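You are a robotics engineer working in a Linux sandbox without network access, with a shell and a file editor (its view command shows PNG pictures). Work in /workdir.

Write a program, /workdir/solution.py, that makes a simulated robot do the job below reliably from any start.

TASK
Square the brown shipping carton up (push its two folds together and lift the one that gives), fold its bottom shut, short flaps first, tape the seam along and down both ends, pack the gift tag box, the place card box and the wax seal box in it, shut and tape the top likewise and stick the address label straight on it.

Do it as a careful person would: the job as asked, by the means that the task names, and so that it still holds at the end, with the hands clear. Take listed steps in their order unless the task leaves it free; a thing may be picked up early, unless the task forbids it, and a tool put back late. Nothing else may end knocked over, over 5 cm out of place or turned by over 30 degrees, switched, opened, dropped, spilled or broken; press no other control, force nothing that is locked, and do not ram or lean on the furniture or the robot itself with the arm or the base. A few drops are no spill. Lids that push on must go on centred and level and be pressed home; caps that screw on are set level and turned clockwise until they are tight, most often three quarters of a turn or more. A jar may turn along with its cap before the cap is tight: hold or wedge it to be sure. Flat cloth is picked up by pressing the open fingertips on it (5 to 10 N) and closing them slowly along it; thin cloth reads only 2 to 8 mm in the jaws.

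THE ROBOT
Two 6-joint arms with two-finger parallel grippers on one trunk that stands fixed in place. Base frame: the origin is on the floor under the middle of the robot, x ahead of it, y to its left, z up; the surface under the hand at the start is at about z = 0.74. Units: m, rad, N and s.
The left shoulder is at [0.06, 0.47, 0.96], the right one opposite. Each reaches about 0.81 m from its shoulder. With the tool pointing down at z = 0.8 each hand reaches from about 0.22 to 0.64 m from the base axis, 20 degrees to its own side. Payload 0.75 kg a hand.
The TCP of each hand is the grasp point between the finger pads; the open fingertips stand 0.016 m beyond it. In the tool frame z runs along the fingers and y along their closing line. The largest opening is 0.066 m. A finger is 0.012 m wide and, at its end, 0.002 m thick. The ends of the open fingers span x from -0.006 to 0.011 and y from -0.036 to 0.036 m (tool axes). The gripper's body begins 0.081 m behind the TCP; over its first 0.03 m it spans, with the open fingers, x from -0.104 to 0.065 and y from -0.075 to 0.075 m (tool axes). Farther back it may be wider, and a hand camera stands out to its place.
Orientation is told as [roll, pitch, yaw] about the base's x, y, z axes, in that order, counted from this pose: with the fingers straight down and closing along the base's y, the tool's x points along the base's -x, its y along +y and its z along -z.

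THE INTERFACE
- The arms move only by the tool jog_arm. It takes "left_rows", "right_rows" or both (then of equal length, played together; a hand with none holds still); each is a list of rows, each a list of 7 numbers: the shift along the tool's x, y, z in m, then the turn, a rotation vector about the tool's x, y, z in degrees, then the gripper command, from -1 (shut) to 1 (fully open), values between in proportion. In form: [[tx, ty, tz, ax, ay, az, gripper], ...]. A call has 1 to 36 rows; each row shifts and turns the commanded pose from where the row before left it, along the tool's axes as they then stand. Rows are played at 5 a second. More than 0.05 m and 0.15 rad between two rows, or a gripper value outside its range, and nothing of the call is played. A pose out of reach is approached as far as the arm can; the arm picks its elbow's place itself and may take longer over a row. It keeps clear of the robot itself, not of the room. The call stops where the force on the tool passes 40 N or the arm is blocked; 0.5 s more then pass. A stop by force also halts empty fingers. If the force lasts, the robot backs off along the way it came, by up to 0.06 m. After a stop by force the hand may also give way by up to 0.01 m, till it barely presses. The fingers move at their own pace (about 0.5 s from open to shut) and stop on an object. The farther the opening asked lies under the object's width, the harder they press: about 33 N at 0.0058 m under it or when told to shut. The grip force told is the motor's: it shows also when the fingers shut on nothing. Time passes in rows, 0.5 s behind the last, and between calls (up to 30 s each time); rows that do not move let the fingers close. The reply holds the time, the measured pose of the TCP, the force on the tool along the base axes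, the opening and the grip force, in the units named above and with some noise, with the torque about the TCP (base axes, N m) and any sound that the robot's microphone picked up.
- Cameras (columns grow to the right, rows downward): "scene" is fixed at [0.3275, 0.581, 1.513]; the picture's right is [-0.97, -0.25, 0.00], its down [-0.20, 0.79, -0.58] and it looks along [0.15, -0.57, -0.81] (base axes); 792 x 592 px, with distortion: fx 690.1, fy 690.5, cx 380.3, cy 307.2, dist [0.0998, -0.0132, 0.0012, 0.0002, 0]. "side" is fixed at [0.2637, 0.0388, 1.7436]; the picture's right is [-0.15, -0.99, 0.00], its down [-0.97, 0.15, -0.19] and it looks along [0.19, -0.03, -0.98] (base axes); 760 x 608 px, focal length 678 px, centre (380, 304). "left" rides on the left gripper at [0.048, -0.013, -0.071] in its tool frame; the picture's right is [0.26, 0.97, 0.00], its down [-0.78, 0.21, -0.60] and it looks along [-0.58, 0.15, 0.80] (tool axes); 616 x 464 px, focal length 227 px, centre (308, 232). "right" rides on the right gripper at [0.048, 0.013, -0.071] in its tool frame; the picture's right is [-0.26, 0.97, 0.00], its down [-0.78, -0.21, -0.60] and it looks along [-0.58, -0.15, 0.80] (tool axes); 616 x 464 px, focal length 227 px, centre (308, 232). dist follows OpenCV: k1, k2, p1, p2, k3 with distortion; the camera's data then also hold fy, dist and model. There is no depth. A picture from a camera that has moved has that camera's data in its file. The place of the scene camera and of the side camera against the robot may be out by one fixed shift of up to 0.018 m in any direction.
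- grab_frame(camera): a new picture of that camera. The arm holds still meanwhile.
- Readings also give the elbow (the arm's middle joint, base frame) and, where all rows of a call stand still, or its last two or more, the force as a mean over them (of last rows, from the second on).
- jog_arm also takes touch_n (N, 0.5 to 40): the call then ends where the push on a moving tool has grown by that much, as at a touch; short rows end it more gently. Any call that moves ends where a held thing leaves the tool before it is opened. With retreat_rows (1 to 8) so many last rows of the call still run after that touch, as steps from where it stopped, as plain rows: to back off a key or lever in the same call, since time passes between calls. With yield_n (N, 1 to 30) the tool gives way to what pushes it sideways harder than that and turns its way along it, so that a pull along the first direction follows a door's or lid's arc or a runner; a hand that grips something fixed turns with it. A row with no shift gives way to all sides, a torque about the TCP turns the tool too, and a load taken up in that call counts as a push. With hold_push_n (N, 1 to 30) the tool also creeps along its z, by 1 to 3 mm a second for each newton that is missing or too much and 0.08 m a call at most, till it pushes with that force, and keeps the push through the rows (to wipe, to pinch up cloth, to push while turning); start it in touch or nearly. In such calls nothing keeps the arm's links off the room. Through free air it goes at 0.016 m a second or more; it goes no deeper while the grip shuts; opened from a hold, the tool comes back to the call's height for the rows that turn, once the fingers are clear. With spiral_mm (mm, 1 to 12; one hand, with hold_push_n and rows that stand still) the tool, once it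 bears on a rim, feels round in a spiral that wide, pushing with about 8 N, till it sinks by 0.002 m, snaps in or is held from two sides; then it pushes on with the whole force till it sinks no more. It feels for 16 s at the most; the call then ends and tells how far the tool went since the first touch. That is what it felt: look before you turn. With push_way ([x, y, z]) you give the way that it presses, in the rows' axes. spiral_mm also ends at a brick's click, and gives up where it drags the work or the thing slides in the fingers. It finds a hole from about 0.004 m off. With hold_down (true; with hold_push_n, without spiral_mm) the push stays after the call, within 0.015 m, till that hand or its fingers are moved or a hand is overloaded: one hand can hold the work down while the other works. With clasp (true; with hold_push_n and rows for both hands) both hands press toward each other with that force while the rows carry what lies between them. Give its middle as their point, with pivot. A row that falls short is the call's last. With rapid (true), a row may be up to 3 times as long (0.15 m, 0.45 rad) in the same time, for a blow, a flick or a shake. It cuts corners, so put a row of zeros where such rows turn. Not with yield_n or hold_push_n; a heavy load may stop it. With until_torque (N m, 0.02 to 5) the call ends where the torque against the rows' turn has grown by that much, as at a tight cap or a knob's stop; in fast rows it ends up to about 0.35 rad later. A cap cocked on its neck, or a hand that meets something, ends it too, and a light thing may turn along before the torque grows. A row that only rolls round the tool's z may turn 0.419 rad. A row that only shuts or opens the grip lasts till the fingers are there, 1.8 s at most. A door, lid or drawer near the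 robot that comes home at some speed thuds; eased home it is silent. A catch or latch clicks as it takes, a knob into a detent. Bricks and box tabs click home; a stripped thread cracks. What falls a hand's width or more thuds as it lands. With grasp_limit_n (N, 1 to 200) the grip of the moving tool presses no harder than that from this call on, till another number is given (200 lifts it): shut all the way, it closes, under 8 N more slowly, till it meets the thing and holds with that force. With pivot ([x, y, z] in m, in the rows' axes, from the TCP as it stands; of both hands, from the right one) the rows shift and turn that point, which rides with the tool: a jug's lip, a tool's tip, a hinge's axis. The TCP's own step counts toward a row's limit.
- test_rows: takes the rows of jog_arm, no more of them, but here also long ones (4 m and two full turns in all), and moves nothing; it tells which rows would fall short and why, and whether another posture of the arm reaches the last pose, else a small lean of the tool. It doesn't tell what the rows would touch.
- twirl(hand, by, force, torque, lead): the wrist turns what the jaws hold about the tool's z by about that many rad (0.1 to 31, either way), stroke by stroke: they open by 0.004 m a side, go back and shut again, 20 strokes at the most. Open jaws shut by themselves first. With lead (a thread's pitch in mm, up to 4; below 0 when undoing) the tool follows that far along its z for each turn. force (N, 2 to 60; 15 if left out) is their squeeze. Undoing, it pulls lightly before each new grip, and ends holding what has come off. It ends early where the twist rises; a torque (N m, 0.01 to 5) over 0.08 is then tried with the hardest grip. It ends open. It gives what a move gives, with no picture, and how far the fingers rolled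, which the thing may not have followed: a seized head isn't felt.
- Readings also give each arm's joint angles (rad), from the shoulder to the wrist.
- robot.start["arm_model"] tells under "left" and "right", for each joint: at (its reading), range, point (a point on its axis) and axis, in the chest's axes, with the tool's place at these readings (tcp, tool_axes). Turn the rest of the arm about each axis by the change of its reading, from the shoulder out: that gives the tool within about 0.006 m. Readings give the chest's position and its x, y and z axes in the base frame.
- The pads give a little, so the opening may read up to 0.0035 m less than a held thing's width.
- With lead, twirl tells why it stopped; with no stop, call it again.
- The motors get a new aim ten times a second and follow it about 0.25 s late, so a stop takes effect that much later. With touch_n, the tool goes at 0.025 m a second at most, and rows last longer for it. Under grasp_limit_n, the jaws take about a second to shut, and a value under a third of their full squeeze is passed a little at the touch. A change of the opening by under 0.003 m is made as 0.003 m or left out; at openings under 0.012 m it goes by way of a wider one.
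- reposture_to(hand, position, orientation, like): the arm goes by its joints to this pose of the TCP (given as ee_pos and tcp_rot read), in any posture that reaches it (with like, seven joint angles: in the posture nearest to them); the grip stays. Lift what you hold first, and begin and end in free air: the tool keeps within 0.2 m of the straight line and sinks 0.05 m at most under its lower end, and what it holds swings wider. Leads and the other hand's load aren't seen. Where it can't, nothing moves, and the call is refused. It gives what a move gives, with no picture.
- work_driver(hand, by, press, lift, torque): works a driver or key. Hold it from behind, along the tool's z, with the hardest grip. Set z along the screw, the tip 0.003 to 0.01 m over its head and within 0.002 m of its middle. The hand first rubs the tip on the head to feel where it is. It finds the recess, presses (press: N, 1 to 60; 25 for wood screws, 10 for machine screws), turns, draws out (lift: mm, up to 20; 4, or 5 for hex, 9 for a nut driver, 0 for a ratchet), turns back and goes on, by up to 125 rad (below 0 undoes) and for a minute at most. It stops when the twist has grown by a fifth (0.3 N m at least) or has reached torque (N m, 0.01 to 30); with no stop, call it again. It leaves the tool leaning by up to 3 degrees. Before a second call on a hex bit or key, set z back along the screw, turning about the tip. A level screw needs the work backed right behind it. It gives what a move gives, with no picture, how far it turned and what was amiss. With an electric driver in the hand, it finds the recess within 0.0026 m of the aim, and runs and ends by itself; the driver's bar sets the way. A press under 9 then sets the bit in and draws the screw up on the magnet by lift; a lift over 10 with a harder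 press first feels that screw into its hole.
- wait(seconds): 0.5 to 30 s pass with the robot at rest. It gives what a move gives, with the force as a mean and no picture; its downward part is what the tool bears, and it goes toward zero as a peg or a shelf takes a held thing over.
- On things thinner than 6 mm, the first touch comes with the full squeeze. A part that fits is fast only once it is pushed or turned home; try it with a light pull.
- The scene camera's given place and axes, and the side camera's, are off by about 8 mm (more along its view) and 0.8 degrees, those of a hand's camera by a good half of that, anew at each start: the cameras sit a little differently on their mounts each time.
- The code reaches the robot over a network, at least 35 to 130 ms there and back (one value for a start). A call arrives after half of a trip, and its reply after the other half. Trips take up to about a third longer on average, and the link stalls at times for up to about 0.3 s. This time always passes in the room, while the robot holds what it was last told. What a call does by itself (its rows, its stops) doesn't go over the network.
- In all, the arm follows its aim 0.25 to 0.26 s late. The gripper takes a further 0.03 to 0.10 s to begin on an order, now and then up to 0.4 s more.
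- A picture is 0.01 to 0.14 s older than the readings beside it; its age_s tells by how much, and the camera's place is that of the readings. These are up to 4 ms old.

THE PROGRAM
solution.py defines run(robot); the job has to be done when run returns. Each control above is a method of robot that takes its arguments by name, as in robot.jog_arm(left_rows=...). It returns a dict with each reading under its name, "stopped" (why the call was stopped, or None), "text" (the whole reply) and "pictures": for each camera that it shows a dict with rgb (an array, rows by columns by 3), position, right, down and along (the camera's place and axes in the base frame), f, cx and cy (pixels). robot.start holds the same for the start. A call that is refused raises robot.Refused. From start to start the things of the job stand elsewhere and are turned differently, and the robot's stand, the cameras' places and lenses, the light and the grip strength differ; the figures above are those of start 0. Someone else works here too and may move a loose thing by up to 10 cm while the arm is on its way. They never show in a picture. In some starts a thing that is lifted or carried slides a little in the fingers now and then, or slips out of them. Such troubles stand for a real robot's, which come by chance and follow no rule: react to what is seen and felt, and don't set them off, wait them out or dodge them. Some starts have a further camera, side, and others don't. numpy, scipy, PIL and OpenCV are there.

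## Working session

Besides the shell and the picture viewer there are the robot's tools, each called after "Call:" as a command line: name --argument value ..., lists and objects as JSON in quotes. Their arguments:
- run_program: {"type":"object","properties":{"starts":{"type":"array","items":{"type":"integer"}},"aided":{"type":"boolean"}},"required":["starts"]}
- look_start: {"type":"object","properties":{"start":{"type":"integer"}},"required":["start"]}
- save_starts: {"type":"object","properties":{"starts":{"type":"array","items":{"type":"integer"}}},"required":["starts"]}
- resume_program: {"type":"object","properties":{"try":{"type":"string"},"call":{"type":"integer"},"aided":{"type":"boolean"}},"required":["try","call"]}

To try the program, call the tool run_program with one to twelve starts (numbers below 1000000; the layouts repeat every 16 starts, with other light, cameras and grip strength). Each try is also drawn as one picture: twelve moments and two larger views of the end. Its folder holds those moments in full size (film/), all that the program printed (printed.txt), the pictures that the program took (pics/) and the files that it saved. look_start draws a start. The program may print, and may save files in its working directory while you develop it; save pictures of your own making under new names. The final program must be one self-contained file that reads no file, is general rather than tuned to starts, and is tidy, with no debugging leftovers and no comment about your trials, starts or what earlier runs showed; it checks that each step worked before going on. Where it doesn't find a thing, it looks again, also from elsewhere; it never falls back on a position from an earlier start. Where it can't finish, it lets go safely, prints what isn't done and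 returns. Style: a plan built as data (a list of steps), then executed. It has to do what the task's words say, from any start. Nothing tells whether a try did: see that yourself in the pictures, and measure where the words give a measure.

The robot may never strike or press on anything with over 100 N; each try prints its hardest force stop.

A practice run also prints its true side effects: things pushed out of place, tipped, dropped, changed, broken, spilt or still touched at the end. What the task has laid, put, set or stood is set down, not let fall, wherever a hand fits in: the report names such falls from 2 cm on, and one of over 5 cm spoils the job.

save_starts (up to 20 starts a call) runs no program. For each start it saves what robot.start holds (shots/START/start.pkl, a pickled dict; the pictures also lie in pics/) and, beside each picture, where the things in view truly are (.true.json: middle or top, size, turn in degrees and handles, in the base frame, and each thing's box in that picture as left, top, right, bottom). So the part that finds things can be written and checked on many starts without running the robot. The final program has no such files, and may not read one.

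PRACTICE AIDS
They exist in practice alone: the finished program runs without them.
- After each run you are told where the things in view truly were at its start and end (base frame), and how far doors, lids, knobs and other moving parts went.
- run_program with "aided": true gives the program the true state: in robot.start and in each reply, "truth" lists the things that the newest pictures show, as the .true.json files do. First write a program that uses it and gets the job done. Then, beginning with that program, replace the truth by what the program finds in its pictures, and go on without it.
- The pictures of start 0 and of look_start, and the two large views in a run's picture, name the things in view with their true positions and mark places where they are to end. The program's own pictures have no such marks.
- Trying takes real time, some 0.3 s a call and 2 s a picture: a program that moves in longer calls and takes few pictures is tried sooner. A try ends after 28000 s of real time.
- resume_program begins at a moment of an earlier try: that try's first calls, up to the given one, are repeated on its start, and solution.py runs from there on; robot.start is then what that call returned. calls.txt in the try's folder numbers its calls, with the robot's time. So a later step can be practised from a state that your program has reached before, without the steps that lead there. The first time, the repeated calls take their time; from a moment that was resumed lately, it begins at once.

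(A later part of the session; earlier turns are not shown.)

View /workdir/v/s.png

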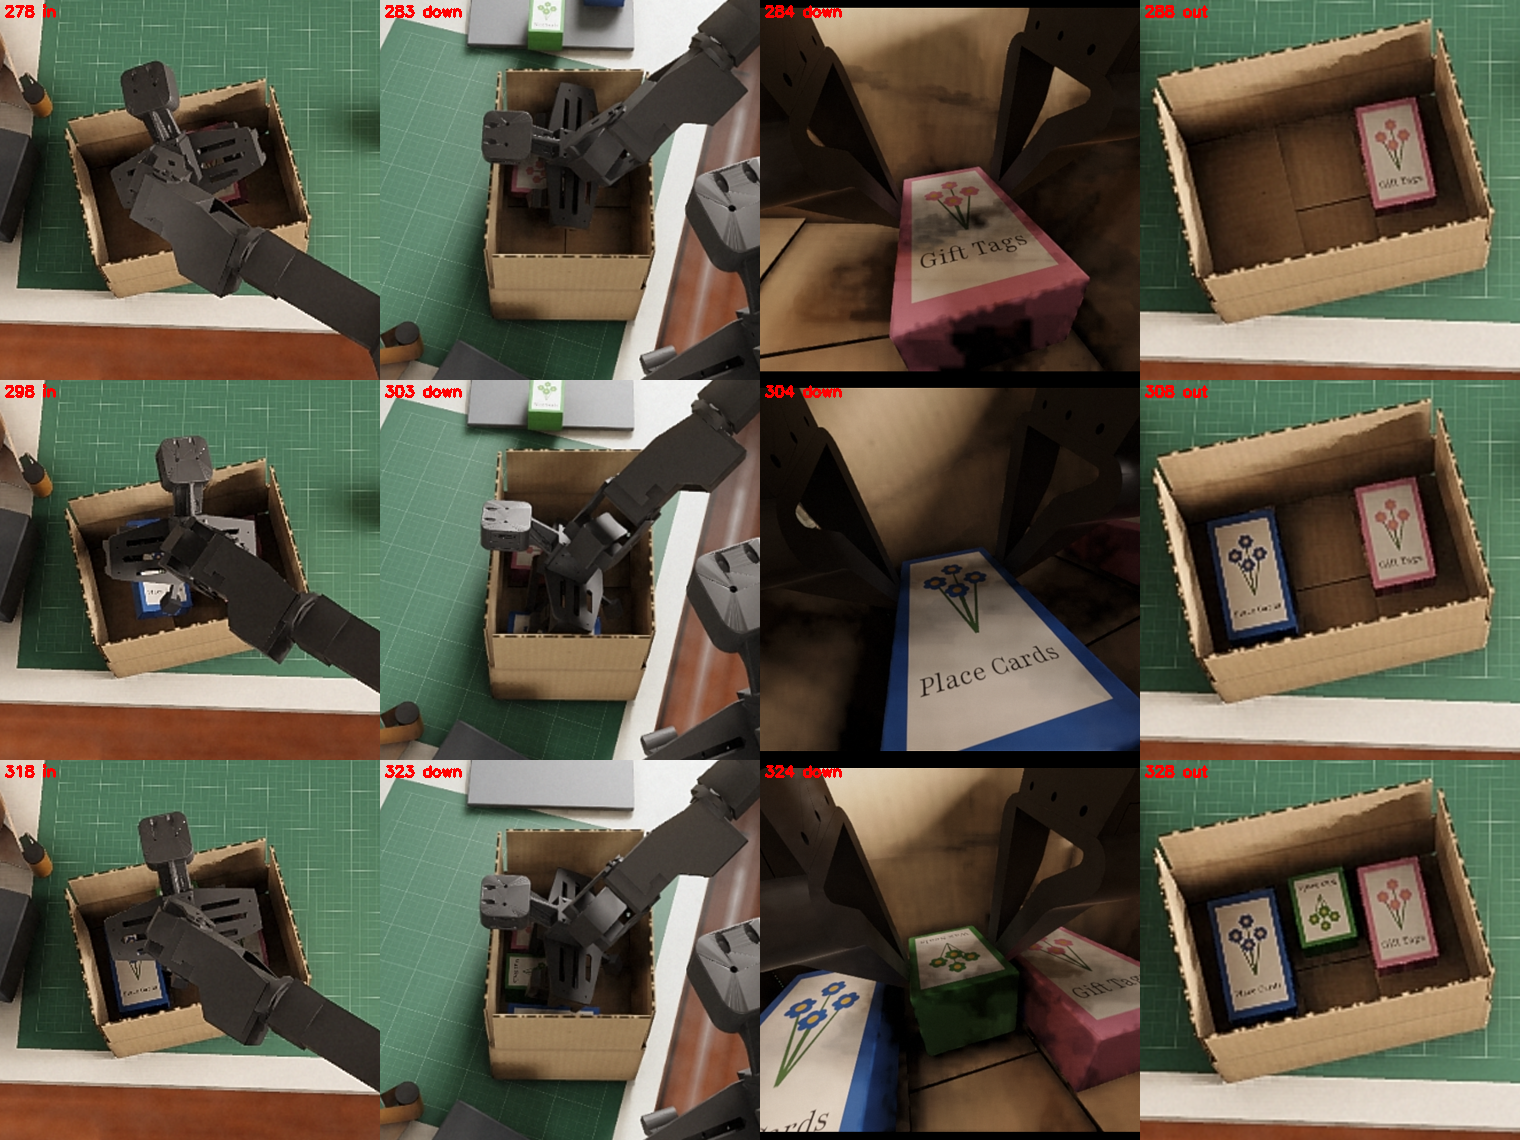

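```bash
cd /workdir
wc -l src/*.py dry.py mk last && cat src/a_geo.py src/c_rig.py
```

```text
  130 src/a_geo.py
  176 src/b_vis.py
  259 src/c_rig.py
  206 src/d_models.py
   45 src/e_shapes.py
   21 src/f_steps.py
  135 src/z_dev.py
   24 dry.py
    2 mk
    2 last
 1000 total
import cv2
import numpy as np
from scipy.optimize import least_squares
from scipy.spatial.transform import Rotation

# ---------------------------------------------------------------- geometry

EX, EY, EZ = np.eye(3)
TABLE = 0.74
rad, deg = np.radians, np.degrees
norm = np.linalg.norm


class Trouble(Exception):
    """A step did not come off."""


def vec(*a):
    return np.array(a, float)


def unit(v):
    v = np.asarray(v, float)
    return v / norm(v)


def rot(v):
    """Rotation matrix of a rotation vector."""
    t = norm(v)
    if t < 1e-12:
        return np.eye(3)
    x, y, z = np.asarray(v) / t
    k = np.array([[0, -z, y], [z, 0, -x], [-y, x, 0]])
    return np.eye(3) + np.sin(t) * k + (1 - np.cos(t)) * k @ k


def rotvec(R):
    return Rotation.from_matrix(R).as_rotvec()


def wrap(a, period=2 * np.pi):
    return (a + period / 2) % period - period / 2


def heading(a):
    return vec(np.cos(a), np.sin(a), 0)


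def aim(z, x):
    """Axes whose z is as given and whose x lies as near as it can to the given one."""
    z = unit(z)
    x = unit(x - z * (z @ np.asarray(x, float)))
    return np.column_stack([x, np.cross(z, x), z])


class Pose:
    """A place and axes; pose @ pose chains them, pose(points) maps points outward."""

    def __init__(self, p=(0, 0, 0), R=np.eye(3)):
        self.p, self.R = np.array(p, float), np.array(R, float)

    def __matmul__(self, other):
        return Pose(self.p + self.R @ other.p, self.R @ other.R)

    def __call__(self, points):
        return np.asarray(points, float) @ self.R.T + self.p

    def __add__(self, shift):
        return Pose(self.p + shift, self.R)

    def inv(self):
        return Pose(-self.R.T @ self.p, self.R.T)

    def toward(self, other, t):
        return Pose(self.p + t * (other.p - self.p), self.R @ rot(t * rotvec(self.R.T @ other.R)))

    def gap(self, other):
        return norm(other.p - self.p), norm(rotvec(self.R.T @ other.R))


# ---------------------------------------------------------------- the arms' kinematics

SIDE = {"left": 1, "right": -1}
Q_LOW = vec(-3.054, -1.815, 0.035, -3.054, -1.832, -3.054)
Q_HIGH = vec(3.054, 1.221, 3.106, 3.054, 2.199, 3.054)
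UPPER, CRANK, FORE, HAND = np.hypot(0.3, 0.06), np.arctan2(0.06, 0.3), 0.3, 0.2
DOWN = np.diag([-1.0, 1.0, -1.0])
FLANGE = np.array([[0, 0, 1], [0, 1, 0], [-1, 0, 0.0]])
TIP = vec(0.004, 0, 0.016)


def shoulder(hand):
    return vec(0.06, 0.47 * SIDE[hand], 0.96)


def chain(hand, q):
    """Points on the six joint axes, the axes and the pose of the TCP."""
    s, base = SIDE[hand], shoulder(hand)
    R1 = rot(-s * q[0] * EZ)
    elbow = base + R1 @ rot(q[1] * EY) @ vec(0.06, 0, 0.3)
    R3 = R1 @ rot((q[1] + q[2] - np.pi / 2) * EY)
    wrist = elbow + FORE * R3[:, 0]
    R4 = R3 @ rot(-s * q[3] * EX)
    R6 = R4 @ rot(q[4] * EY) @ rot(-s * q[5] * EX)
    axes = [-s * EZ, R1[:, 1], R1[:, 1], -s * R3[:, 0], R4[:, 1], -s * R6[:, 0]]
    points = [base, base, elbow, wrist, wrist, wrist]
    return np.array(points), np.array(axes), Pose(wrist + HAND * R6[:, 0], R6 @ FLANGE)


def forward(hand, q):
    return chain(hand, q)[2]


def inverse(hand, pose, near):
    """Elbow-up joint angles for a pose, the nearest to `near` first; limits are not checked."""
    s = SIDE[hand]
    w = pose.p - HAND * pose.R[:, 2] - shoulder(hand)
    c = (w @ w - UPPER ** 2 - FORE ** 2) / (2 * UPPER * FORE)
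    if abs(c) > 1:
        return []
    bend = np.arccos(c)
    q1 = -s * np.arctan2(w[1], w[0])
    q2 = np.arctan2(np.hypot(w[0], w[1]), w[2]) - np.arctan2(FORE * np.sin(bend), UPPER + FORE * c) - CRANK
    q3 = bend + CRANK
    M = (rot(-s * q1 * EZ) @ rot((q2 + q3 - np.pi / 2) * EY)).T @ pose.R @ FLANGE.T
    found = [vec(q1, q2, q3, -s * np.arctan2(k * M[1, 0], -k * M[2, 0]), k * np.arccos(np.clip(M[0, 0], -1, 1)),
                 -s * np.arctan2(k * M[0, 1], k * M[0, 2])) for k in (1, -1)]
    return sorted(found, key=lambda q: np.abs(q - near)[3:].sum())


# ---------------------------------------------------------------- moving the arms

LAG = rad(vec(0.1, 0.8, 0.48, 0.25, 0.27, 0.2))         # how far friction keeps each joint behind its command
DROOP = rad(vec(0, 0.21, 0.3, 1.6, 1.6, 1.6))           # how far each joint sinks for 1 N m of the arm's own weight
GIVE = rad(vec(0.76, 0.18, 0.16, 0.85, 0.16, 3.0))      # how far each joint gives to 1 N m from outside
STRETCHED = vec(-9, -9, CRANK + 0.1, -9, -9, -9)
ERROR_SPREAD = np.r_[rad(vec(0.8, 0.5, 0.5, 3, 2, 3)), 0.012, 0.012, 0.002, [0.0035] * 3, [rad(0.5)] * 3]


def read_pose(reply, hand):
    return Pose(reply[hand + "_ee_pos"], Rotation.from_euler("xyz", reply[hand + "_tcp_rot"]).as_matrix() @ DOWN)


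def tips_at(point, R):
    """The pose of the TCP that puts the middle of the fingertips at a point."""
    return Pose(point - R @ TIP, R)


class Arm:
    """One arm: how its true pose differs from its readings, and what to command to reach a true pose."""

    def __init__(self, hand, start):
        self.hand, self.side = hand, SIDE[hand]
        self.error = np.zeros(15)                       # joint offsets, shift of the base, shift and turn of the camera
        self.sightings = []
        self.command = read_pose(start, hand)
        self.mount = self.command.inv() @ camera_pose(start["pictures"][hand])
        self.read(start)
        self.aim = self.q.copy()                        # the joint readings that the last row was meant to give
        self.trend, self.bias = np.zeros(6), np.zeros(6)
        self.grip, self.load, self.push, self.point = 1.0, (0.0, np.zeros(3)), np.zeros(3), TIP

    def read(self, reply):
        rough = np.delete(reply[self.hand + "_joint angles"], 2)
        self.q = (inverse(self.hand, read_pose(reply, self.hand), rough) or [rough])[0]
        self.opening = reply[self.hand + "_finger_gap"]
        self.force = vec(*reply[self.hand + "_wrist_force"])

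    def true(self, q, error=None):
        error = self.error if error is None else error
        return forward(self.hand, q + error[:6]) + error[6:9]

    def eye(self, error=None):
        error = self.error if error is None else error
        return Pose(self.mount.p + error[9:12], rot(error[12:]) @ self.mount.R)

    @property
    def pose(self):
        return self.true(self.q)

    @property
    def goal(self):
        return self.true(self.aim)

    def solve(self, pose, near=None, margin=0.06):
        """The joint readings for a true pose, or None."""
        near = self.aim if near is None else near
        for q in inverse(self.hand, pose + -self.error[6:9], near + self.error[:6]):
            q = q - self.error[:6]
            if (q > Q_LOW + margin).all() and (q < Q_HIGH - margin).all() and q[2] > CRANK + 0.15:
                return q
        return None

    def sag(self, q):
        """How far the joints give under the arm's own weight, the load and the push that is asked for."""
        points, axes, tcp = chain(self.hand, q)

        def torque(at, force, joints=6):
            return (np.cross(at - points, force) * axes).sum(1) * (np.arange(6) < joints)

        weight = -9.81 * EZ
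        own = torque(points[2], 0.7 * weight, 2) + torque(points[3], 0.5 * weight, 3) + torque(tcp((-0.015, 0, -0.12)), 0.3 * weight)
        return DROOP * own + GIVE * (torque(tcp(self.load[1]), self.load[0] * weight) - torque(tcp(self.point), self.push)) + self.bias

    def ask(self, q):
        """What to command for the joints to come to rest at q."""
        self.trend = np.clip(self.trend + (q - self.aim) / rad(0.12), -1, 1)
        return np.clip(q - self.sag(q) + LAG * self.trend, np.maximum(Q_LOW + 0.01, STRETCHED), Q_HIGH - 0.01)

    def row(self, q):
        command = forward(self.hand, self.ask(q))
        step = self.command.inv() @ command
        shift, turn = step.p, rotvec(step.R)
        shift, turn = shift * min(1, 0.0495 / (norm(shift) + 1e-12)), turn * min(1, 0.149 / (norm(turn) + 1e-12))
        self.command, self.aim = self.command @ Pose(shift, rot(turn)), q
        return [float(x) for x in (*shift, *deg(turn), self.grip)]

    def calibrate(self, q, pose, information):
        """Takes in one sighting of the camera's true pose at the joint readings q."""
        floor = np.diag([0.0005 ** 2] * 3 + [0.002 ** 2] * 3)
        weight = np.linalg.cholesky(np.linalg.inv(np.linalg.inv(information) + floor)).T
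        self.sightings.append((q, pose, weight))

        def misses(x):
            out = []
            for q, seen, weight in self.sightings:
                eye = self.true(q, x * ERROR_SPREAD) @ self.eye(x * ERROR_SPREAD)
                out.append(weight @ np.r_[seen.p - eye.p, rotvec(seen.R @ eye.R.T)])
            return np.concatenate(out)

        fit = least_squares(lambda x: np.r_[misses(x), x], self.error / ERROR_SPREAD, loss="soft_l1", f_scale=2.0)
        self.error = fit.x * ERROR_SPREAD
        return np.abs(misses(fit.x)).max()


class Rig:
    """Both arms and all cameras, in the frame in which the mat lies where it was first seen."""

    def __init__(self, robot):
        self.robot, self.reply = robot, robot.start
        self.arms = {hand: Arm(hand, robot.start) for hand in SIDE}
        self.left, self.right = self.arms["left"], self.arms["right"]
        self.fixed = {name: camera_pose(p) for name, p in robot.start["pictures"].items() if name not in SIDE}
        self.white = {name: vec(5.45, 0, 0.02) for name in robot.start["pictures"]}
        self.mat = None

    def call(self, control, **arguments):
        self.reply = getattr(self.robot, control)(**arguments)
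        for arm in self.arms.values():
            arm.read(self.reply)
        return self.reply

    def look(self, name):
        picture = self.robot.grab_frame(camera=name)["pictures"][name]
        if name in self.fixed:
            return View(name, picture, self.fixed[name], self.white[name])
        arm = self.arms[name]
        q = (inverse(name, camera_pose(picture) @ arm.mount.inv(), arm.q) or [arm.q])[0]
        view = View(name, picture, arm.true(q) @ arm.eye(), self.white[name])
        view.q = q
        return view

    def play(self, tracks, **options):
        """Plays joint tracks ({arm: [q, ...]}) together, a row for each entry. False where it was stopped."""
        count = max(len(track) for track in tracks.values())
        for first in range(0, count, 36):
            rows = {arm.hand + "_rows": [arm.row(track[min(k, len(track) - 1)]) for k in range(first, min(count, first + 36))]
                    for arm, track in tracks.items()}
            reply = self.call("jog_arm", **rows, **options)
            if reply["stopped"] or "out of reach" in reply["text"]:
                for arm in tracks:
                    arm.aim = arm.q.copy()
                    arm.command = forward(arm.hand, arm.q if reply["stopped"] else arm.ask(arm.q))
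                return False
        return True

    def follow(self, paths, **options):
        """Plays paths of true poses ({arm: [pose, ...]}) together, with more rows where one would be too long."""
        tracks = {}
        for arm, path in paths.items():
            tracks[arm] = [arm.aim]
            for pose in path:
                q = arm.solve(pose, tracks[arm][-1])
                if q is None or np.abs(q - tracks[arm][-1]).max() > 1.5:
                    raise Trouble(f"the {arm.hand} hand can't reach {np.round(pose.p, 3)}")
                tracks[arm].append(q)
        count = max(len(track) for track in tracks.values())
        fine = {arm: [] for arm in tracks}
        for k in range(1, count):
            ends = {arm: (track[min(k - 1, len(track) - 1)], track[min(k, len(track) - 1)]) for arm, track in tracks.items()}
            parts = max(joint_rows(arm, a, b) for arm, (a, b) in ends.items())
            for arm, (a, b) in ends.items():
                fine[arm] += [a + (b - a) * (j + 1) / parts for j in range(parts)]
        return self.play(fine, **options)

    def move(self, goals, speed=0.2, **options):
        """Straight lines through one or more poses ({arm: pose or [pose, ...]}), the hands keeping pace."""
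        goals = {arm: [arm.goal] + (list(goal) if isinstance(goal, list) else [goal]) for arm, goal in goals.items()}
        paths = {arm: [] for arm in goals}
        for k in range(1, max(len(goal) for goal in goals.values())):
            ends = {arm: (goal[min(k - 1, len(goal) - 1)], goal[min(k, len(goal) - 1)]) for arm, goal in goals.items()}
            parts = max(1, *(int(np.ceil(max(d, a / 3) * 5 / speed - 1e-6)) for d, a in (p.gap(q) for p, q in ends.values())))
            for arm, (a, b) in ends.items():
                paths[arm] += [a.toward(b, (j + 1) / parts) for j in range(parts)]
        return self.follow(paths, **options)

    def swing(self, goals):
        """Goes by the joints to poses or joint readings, through free air."""
        ends = {arm: arm.solve(goal) if isinstance(goal, Pose) else goal for arm, goal in goals.items()}
        if any(q is None for q in ends.values()):
            raise Trouble("a pose is out of reach")
        parts = max(joint_rows(arm, arm.aim, q) for arm, q in ends.items())
        return self.play({arm: [arm.aim + (q - arm.aim) * (j + 1) / parts for j in range(parts)] for arm, q in ends.items()})

    def sync(self, arm, q):
        """Goes by the joints to q, and leaves the commanded pose known exactly."""
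        arm.command, arm.aim = forward(arm.hand, arm.ask(q)), q
        self.call("reposture_to", hand=arm.hand, position=arm.command.p.tolist(), like=np.insert(q, 2, 0).tolist(),
                  orientation=Rotation.from_matrix(arm.command.R @ DOWN).as_euler("xyz").tolist())

    def settle(self, *arms):
        """In free air: learns by how much the joints have missed their aim, and makes up for it."""
        for arm in arms:
            miss = arm.q - arm.aim
            arm.bias += miss * np.where(miss * arm.trend < 0, 1.0, 0.7)
            arm.trend = np.where(np.abs(miss) > rad(0.15), -np.sign(miss), arm.trend)
        self.play({arm: [arm.aim] for arm in arms})

    def grip(self, grips, rows=1, **options):
        for arm, value in grips.items():
            arm.grip = value
        self.play({arm: [arm.aim] * rows for arm in grips}, **options)


def joint_rows(arm, a, b):
    """How many rows a straight move of the joints takes."""
    poses = [forward(arm.hand, a + (b - a) * t) for t in np.linspace(0, 1, 5 if np.abs(b - a).max() > 0.3 else 2)]
    rate = max(max(d / 0.044, turn / 0.135) for d, turn in (p.gap(q) for p, q in zip(poses, poses[1:]))) * (len(poses) - 1)
    return max(1, int(np.ceil(max(rate, np.abs(b - a).max() / 0.25))))


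# ---------------------------------------------------------------- calibration

# camera's place from the mat's middle (y to the hand's own side), height over the table, and the wrist's roll
SIGHTINGS = [(-0.13, 0.22, 0.36, 0.6), (-0.04, 0.14, 0.27, 2.3), (-0.17, 0.05, 0.27, 1.2), (-0.2, 0.15, 0.24, -0.8),
             (-0.02, 0.25, 0.30, -1.9), (-0.12, 0.1, 0.33, -0.2), (-0.1, 0.2, 0.3, 1.7)]


def parked(arm):
    return vec(0.25, -0.45, 1.75, 0, 1.75, 0.25)


def gaze(arm, eye, target, roll):
    """Joint readings that put the hand's camera at `eye`, looking at `target`, with the wrist rolled about so."""
    poses = [Pose(eye, aim(target - eye, heading(a))) @ arm.eye().inv() for a in np.arange(0, 2 * np.pi, 0.2)]
    found = [q for q in (arm.solve(pose, vec(0, 0, 0, 0, 1.5, roll), 0.15) for pose in poses) if q is not None]
    found = [q for q in found if q[2] > 0.55 and q[4] > 0.25 and abs(q[3]) < 1.4]
    return min(found, key=lambda q: abs(q[5] - roll), default=None)


def calibrate(rig):
    for arm in rig.arms.values():
        rig.sync(arm, parked(arm))
    views = [rig.look(name) for name in rig.fixed]
    rig.mat = find_mat(views)
    if rig.mat is None:
        raise Trouble("the mat is not to be seen")
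    for view in views:
        if align_to_mat(view, rig.mat, 0.012, 0.015, (25, 12, 6, 3, 2)) is not None:
            rig.fixed[view.name] = view.pose
        rig.white[view.name] = table_white(view, rig.mat)
    for arm in rig.arms.values():
        for x, y, z, roll in SIGHTINGS:
            q = gaze(arm, rig.mat + vec(x, y * arm.side, z), rig.mat + vec(-0.02, 0.03 * arm.side, 0), roll)
            if q is None:
                continue
            rig.sync(arm, q)
            view = rig.look(arm.hand)
            information = align_to_mat(view, rig.mat, 0.02, 0.06, (45, 25, 12, 6, 3, 2))
            if information is not None and view.grid_marks > 50:
                rig.white[arm.hand] = table_white(view, rig.mat)
                worst = arm.calibrate(view.q, view.pose, information)
                if len(arm.sightings) >= 5 and worst < 4:
                    break
        rig.sync(arm, parked(arm))
        if len(arm.sightings) < 3:
            raise Trouble(f"the {arm.hand} hand's camera can't be set against the mat")
```

```bash
cd /workdir && cat src/d_models.py src/e_shapes.py src/f_steps.py
```

```text
# ---------------------------------------------------------------- fitting block models to pictures

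CORNERS = np.array([[x, y, z] for x in (-1, 1) for y in (-1, 1) for z in (-1, 1)], float)


def block_edges(half, step):
    """Points on a block's twelve edges, with each edge's direction and the normals of its two faces."""
    out = []
    for i in range(3):
        j, k = (i + 1) % 3, (i + 2) % 3
        count = int(2 * half[i] / step)
        for a in (-1, 1):
            for b in (-1, 1):
                for t in (np.arange(count) + 0.5) / max(count, 1) * 2 - 1:
                    e = np.eye(3)
                    out.append([t * half[i] * e[i] + a * half[j] * e[j] + b * half[k] * e[k], e[i], a * e[j], b * e[k]])
    return np.array(out)


def silhouette(view, blocks):
    mask = np.zeros(view.rgb.shape[:2], np.uint8)
    for pose, half in blocks:
        corners = pose(CORNERS * half)
        if view.depth(corners).min() > 0.005:
            hull = cv2.convexHull(np.int32(np.clip(view.project(corners), -4000, 4000) * 16))
            cv2.fillConvexPoly(mask, hull, 1, shift=4)
    return mask


def edge_marks(view, points, along, outward, reach, gate):
    """Which edge points are found in the picture, where, and the normal there. gate(inner, outer) tells by colour."""
    uv, n, _ = view.across(points, along, outward)
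    d, f, seen = view.profile(uv, n, reach + 2.5, view.stack)
    good = gate(f[:, :-10, :3], f[:, 10:, :3]) & seen[:, :-10] & seen[:, 10:]
    slope = norm(f[:, 6:-4, 3:] - f[:, 4:-6, 3:], axis=-1)
    off, height = peak(d[5:-5], slope * good / (1 + (d[5:-5] / (1.5 * reach)) ** 2))
    return height > 5, uv + off[:, None] * n, n


def fit_blocks(views, model, x0, spread, gate, reaches=(0.02, 0.01, 0.005, 0.003), step=0.008):
    """Fits the outline of model(x), a list of (pose, half sizes), to the views. Returns x, its spread and its support."""
    edges = [block_edges(half, step) for _, half in model(x0)]
    x, marks, fit = np.array(x0, float), [], None

    def points(x):
        return np.vstack([pose(e[:, 0]) for (pose, _), e in zip(model(x), edges)])

    def misses(x):
        at = points(x)
        return np.concatenate([((view.project(at[index]) - uv) * n).sum(1) / px for view, index, uv, n, px in marks])

    for reach in reaches:
        blocks, at, marks, offered = model(x), points(x), [], 0
        along, n1, n2 = (np.vstack([e[:, k] @ pose.R.T for (pose, _), e in zip(blocks, edges)]) for k in (1, 2, 3))
        for view in views:
            ray = at - view.pose.p
            index = np.flatnonzero(((ray * n1).sum(1) * (ray * n2).sum(1) < 0) & (view.depth(at) > 0.03)
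                                   & view.inside(view.project(at), 4))
            if len(index) == 0:
                continue
            uv, n, _ = view.across(at[index], along[index], (n1 + n2)[index])
            mask = silhouette(view, blocks)
            index = index[(view.sample(uv + 2 * n, mask) == 0) & (view.sample(uv + 4 * n, mask) == 0)]
            if len(index) == 0:
                continue
            px = float(np.clip(round(reach * view.f[0] / np.median(view.depth(at[index]))), 2, 30))
            found, uv, n = edge_marks(view, at[index], along[index], (n1 + n2)[index], px, gate)
            marks.append((view, index[found], uv[found], n[found], max(0.6, px / 5)))
            offered += len(index)
        if sum(len(m[1]) for m in marks) < 8:
            return np.array(x0, float), np.array(spread, float), 0.0
        fit = least_squares(lambda y: np.r_[0.6 * soften(misses(x0 + y * spread)), y], (x - x0) / spread, max_nfev=15)
        x = x0 + fit.x * spread
    return x, np.sqrt(np.diag(np.linalg.inv(fit.jac.T @ fit.jac))) * spread, np.sum(np.abs(misses(x)) < 1.5) / offered


def is_card(f):
    return (f[..., 1] < -0.05) & (f[..., 1] > -0.33) & (f[..., 2] > 0.08) & (f[..., 2] - f[..., 1] > 0.2)


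def is_tape(f):
    return (f[..., 2] > 0.5) & (f[..., 1] < -0.12) & (f[..., 2] > -1.25 * f[..., 1])


def is_robot(f):
    return (f[..., 0] < -0.75) & (np.abs(f[..., 1]) < 0.13) & (np.abs(f[..., 2]) < 0.15)


def card_edge(inner, outer):
    return ((is_card(inner) | is_tape(inner)) & ~is_robot(outer)
            & ((outer[..., 2] - outer[..., 1] < 0.16) | ((outer[..., 1] < -0.36) & ~is_tape(outer))))


def level(x):
    """The frame on the table at x[:2], turned by x[2]."""
    return Pose(vec(x[0], x[1], TABLE), rot(x[2] * EZ))


def likeness(view, test):
    """A picture that is 1 where the colour passes the test, 0 where the robot may hide it, and -1 elsewhere."""
    if test not in view.maps:
        f = view.stack[..., :3]
        view.maps[test] = cv2.GaussianBlur(np.where(test(f), 1, np.where(is_robot(f), 0, -1)).astype(np.float32), (0, 0), 1.5)
    return view.maps[test]


def agreement(views, test, points):
    """For each point, the mean over the views of its likeness."""
    total = 0
    for view in views:
        uv = view.project(points)
        total = total + view.sample(uv, likeness(view, test)) * view.inside(uv)
    return total / len(views)


def search(views, parts, middle, reach, yaw, turn, cell=0.025, step=rad(12)):
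    """The score, place and yaw at which a thing's parts, [(colour test, points)], fall best on their colours."""
    best = vec(middle[0], middle[1], yaw)
    for _ in range(4):
        shifts = np.arange(-np.ceil(reach / cell), np.ceil(reach / cell) + 1) * cell
        places = table_grid(best[0] + shifts, best[1] + shifts, TABLE).reshape(-1, 3)
        yaws = best[2] + np.arange(-np.ceil(turn / step), np.ceil(turn / step) + 1) * step
        scores = np.array([np.mean([agreement(views, test, places[:, None] + points @ rot(a * EZ).T).mean(1)
                                    for test, points in parts], 0) for a in yaws])
        k, j = np.unravel_index(scores.argmax(), scores.shape)
        best, reach, turn, cell, step = np.r_[places[j, :2], yaws[k]], cell, step / 2, cell / 2, step / 2
    return scores.max(), best


# ---------------------------------------------------------------- the carton

LENGTH, WIDTH, HEIGHT, CARD, FLAP = 0.21, 0.15, 0.091, 0.0035, 0.076
WALLS = ("front", "right", "back", "left")


def carton_blocks(pose, shear, flaps):
    """The carton's walls and flaps. Its frame lies in the middle of the front wall's inner face: x toward the right
    wall, y toward the top, z into the carton. shear is 90 degrees when square; flaps[end][wall], bottom first, is 0
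    for a flap in line with its wall and 90 degrees for a shut one."""
    side = WIDTH * vec(np.cos(shear), 0, np.sin(shear))
    corners = [-LENGTH / 2 * EX, LENGTH / 2 * EX, LENGTH / 2 * EX + side, -LENGTH / 2 * EX + side]
    blocks = []
    for k in range(4):
        a, b = corners[k], corners[(k + 1) % 4]
        x = unit(b - a)
        z = np.cross(x, EY)
        wall = pose @ Pose((a + b) / 2 - CARD / 2 * z, np.column_stack([x, EY, z]))
        span, high = (LENGTH / 2, HEIGHT / 2) if k % 2 == 0 else (WIDTH / 2, HEIGHT / 2 - 0.004)
        blocks.append((wall, vec(span, high, CARD / 2)))
        for end, sign in enumerate((-1, 1)):
            flap = wall @ Pose(sign * high * EY, rot(sign * flaps[end][k] * EX)) @ Pose(sign * FLAP / 2 * EY)
            blocks.append((flap, vec(span - (0.002 if k % 2 == 0 else 0.005), FLAP / 2, CARD / 2)))
    return blocks


def surface(blocks, step):
    """Points spread over the middle planes of flat blocks."""
    def spread(half):
        count = max(2, round(2 * half / step))
        return np.linspace(-half + 0.003, half - 0.003, count)

    return np.vstack([pose(table_grid(spread(half[0]), spread(half[1]), 0).reshape(-1, 3)) for pose, half in blocks])


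class Carton:
    """Where the carton is. Its stance is "lying" on its front wall, "upturned" on its top flaps or "upright" on its
    shut bottom. x holds its place, the heading of its length, its shear and the angles of the four flaps that are
    toward the robot (lying) or up (standing): near, right, far and left."""

    def __init__(self, stance, x):
        self.stance, self.x = stance, np.r_[x, np.zeros(8 - len(x))]
        self.shear, self.flaps = self.x[3], self.x[4:]
        self.level = level(self.x)                      # on the table, under the front wall's or the carton's middle
        self.u, self.w = self.level.R[:, 0], self.level.R[:, 1]
        self.rim = HEIGHT + (FLAP if stance == "upturned" else CARD / 2)
        if stance == "lying":
            self.pose = self.level + CARD * EZ
        else:
            half = WIDTH / 2 * vec(np.cos(self.shear), np.sin(self.shear), 0)
            self.pose = self.level @ Pose((self.rim - HEIGHT / 2) * EZ - half, rot(-np.pi / 2 * EX))

    def blocks(self):
        return carton_blocks(self.pose, self.shear, [self.flaps, [np.pi / 2 * (self.stance == "upright")] * 4])

    def hinge(self, k):
        """Standing: the frame in the middle of a flap's crease, with x into the carton and z up."""
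        wall, half = self.blocks()[3 * k]
        return Pose(wall(-half[1] * EY), aim(EZ, wall.R[:, 2]))

    def fitted(self, views, spread, reaches=(0.01, 0.005, 0.003)):
        """The carton near this one whose outline fits the views best, and how much of its outline was found."""
        x, _, support = fit_blocks(views, lambda x: Carton(self.stance, x).blocks(), self.x, np.asarray(spread) + 1e-6,
                                   card_edge, reaches)
        return Carton(self.stance, x), support


def find_carton(views, stance, shears, flaps, middle, yaws):
    """Looks for the carton in that stance and with those flaps, within 0.2 m of the middle."""
    found = []
    for shear in shears:
        points = surface(Carton(stance, np.r_[0, 0, 0, shear, flaps]).blocks(), 0.04) - TABLE * EZ
        found += [(*search(views, [(is_card, points)], middle, 0.2, yaw, 0), shear) for yaw in yaws]
    spread = np.r_[0.01, 0.01, 0.1, 0.1 if len(shears) > 1 else 0.05, [0.03] * 4]
    fits = [Carton(stance, np.r_[x, shear, flaps]).fitted(views, spread, (0.02, 0.01, 0.005, 0.003))
            for _, x, shear in sorted(found, key=lambda f: -f[0])[:4]]
    return max(fits, key=lambda f: f[1])
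# ---------------------------------------------------------------- the shapes of the hands and the tape gun

def span(x, y, z):
    """The block between so much and so much on each axis."""
    low, high = np.array([x, y, z], float).T
    return Pose((low + high) / 2), (high - low) / 2


def placed(pose, blocks):
    return [(pose @ p, half) for p, half in blocks]


def hand_blocks(opening):
    fingers = [span(x, sorted((k * opening / 2, k * (opening / 2 + thick))), z) for k in (-1, 1) for x, thick, z in (
        ((-0.002, 0.009), 0.003, (0.008, 0.016)), ((-0.007, 0.014), 0.009, (-0.006, 0.008)),
        ((-0.015, 0.021), 0.017, (-0.026, -0.006)), ((-0.027, 0.033), 0.028, (-0.07, -0.026)))]
    return fingers + [span((-0.03, 0.045), (-0.075, 0.075), (-0.1, -0.07)), span((0.035, 0.062), (-0.025, 0.025), (-0.09, -0.068)),
                      span((-0.105, -0.03), (-0.022, 0.022), (-0.14, -0.095)), span((-0.035, 0.035), (-0.04, 0.04), (-0.225, -0.1))]


def arm_blocks(arm, q, opening):
    """The hand, the forearm and the upper arm at these joint readings."""
    points, axes, tcp = chain(arm.hand, q + arm.error[:6])
    links = [(Pose((a + b) / 2, aim(b - a, axes[1])), vec(0.032, 0.03, norm(b - a) / 2)) for a, b in (points[2:4], points[1:3])]
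    return placed(Pose(arm.error[6:9]), placed(tcp, hand_blocks(opening)) + links)


def clearance(some, others):
    """A lower bound on the distance between two lists of blocks; below 0 where they overlap."""
    (pa, Ra, ha), (pb, Rb, hb) = ((np.array([p.p for p, _ in blocks]), np.array([p.R.T for p, _ in blocks]),
                                   np.array([half for _, half in blocks])) for blocks in (some, others))
    Ra, Rb = np.broadcast_arrays(Ra[:, None], Rb[None])
    crossed = np.cross(Ra[:, :, :, None], Rb[:, :, None]).reshape(*Ra.shape[:2], 9, 3)
    length = norm(crossed, axis=-1, keepdims=True)
    axes = np.concatenate([Ra, Rb, np.where(length > 1e-3, crossed / (length + 1e-12), EZ)], 2)
    reach = ((np.abs(axes @ Ra.swapaxes(2, 3)) * ha[:, None, None]).sum(-1)
             + (np.abs(axes @ Rb.swapaxes(2, 3)) * hb[None, :, None]).sum(-1))
    return (np.abs((axes * (pb[None] - pa[:, None])[:, :, None]).sum(-1)) - reach).max(-1).min()


# The gun's frame lies in the middle of its roll, with x toward its nose, y away from its roller and z up as it lies.
ROLLER, ROLLER_RADIUS = vec(0.103, -0.065, 0), 0.0125
GUN_BLOCKS = [(Pose(R=rot(rad(a) * EZ)), vec(0.052, 0.014, 0.029)) for a in range(0, 180, 30)] + [
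    span((0.03, 0.105), (-0.062, -0.025), (-0.029, 0.029)), span((-0.19, -0.04), (-0.04, -0.018), (-0.029, -0.007))]
GUN_HOLD = tips_at(vec(-0.072, -0.029, -0.0155), aim(vec(np.sin(rad(42)), 0, -np.cos(rad(42))), -EX))
# ---------------------------------------------------------------- looking and getting about

def slant(toward, degrees):
    """The direction that leans so far from straight down."""
    return np.asarray(toward) * np.sin(rad(degrees)) - EZ * np.cos(rad(degrees))


def watching(arm, middle):
    """The pose, clear over everything on the table, from which a hand's camera sees the work."""
    toward = unit(vec(0.6, -0.8 * arm.side, 0))
    return tips_at(vec(middle[0], middle[1], TABLE + 0.31) - 0.25 * toward, aim(slant(toward, 24), -toward))


def survey(rig, middle):
    """Takes both hands to where they watch from, and returns a view of each camera."""
    for arm in rig.arms.values():
        arm.grip, arm.push, arm.point = 1.0, np.zeros(3), TIP
    rig.swing({arm: watching(arm, middle) for arm in rig.arms.values()})
    return [rig.look(name) for name in (*rig.fixed, *SIDE)]
```

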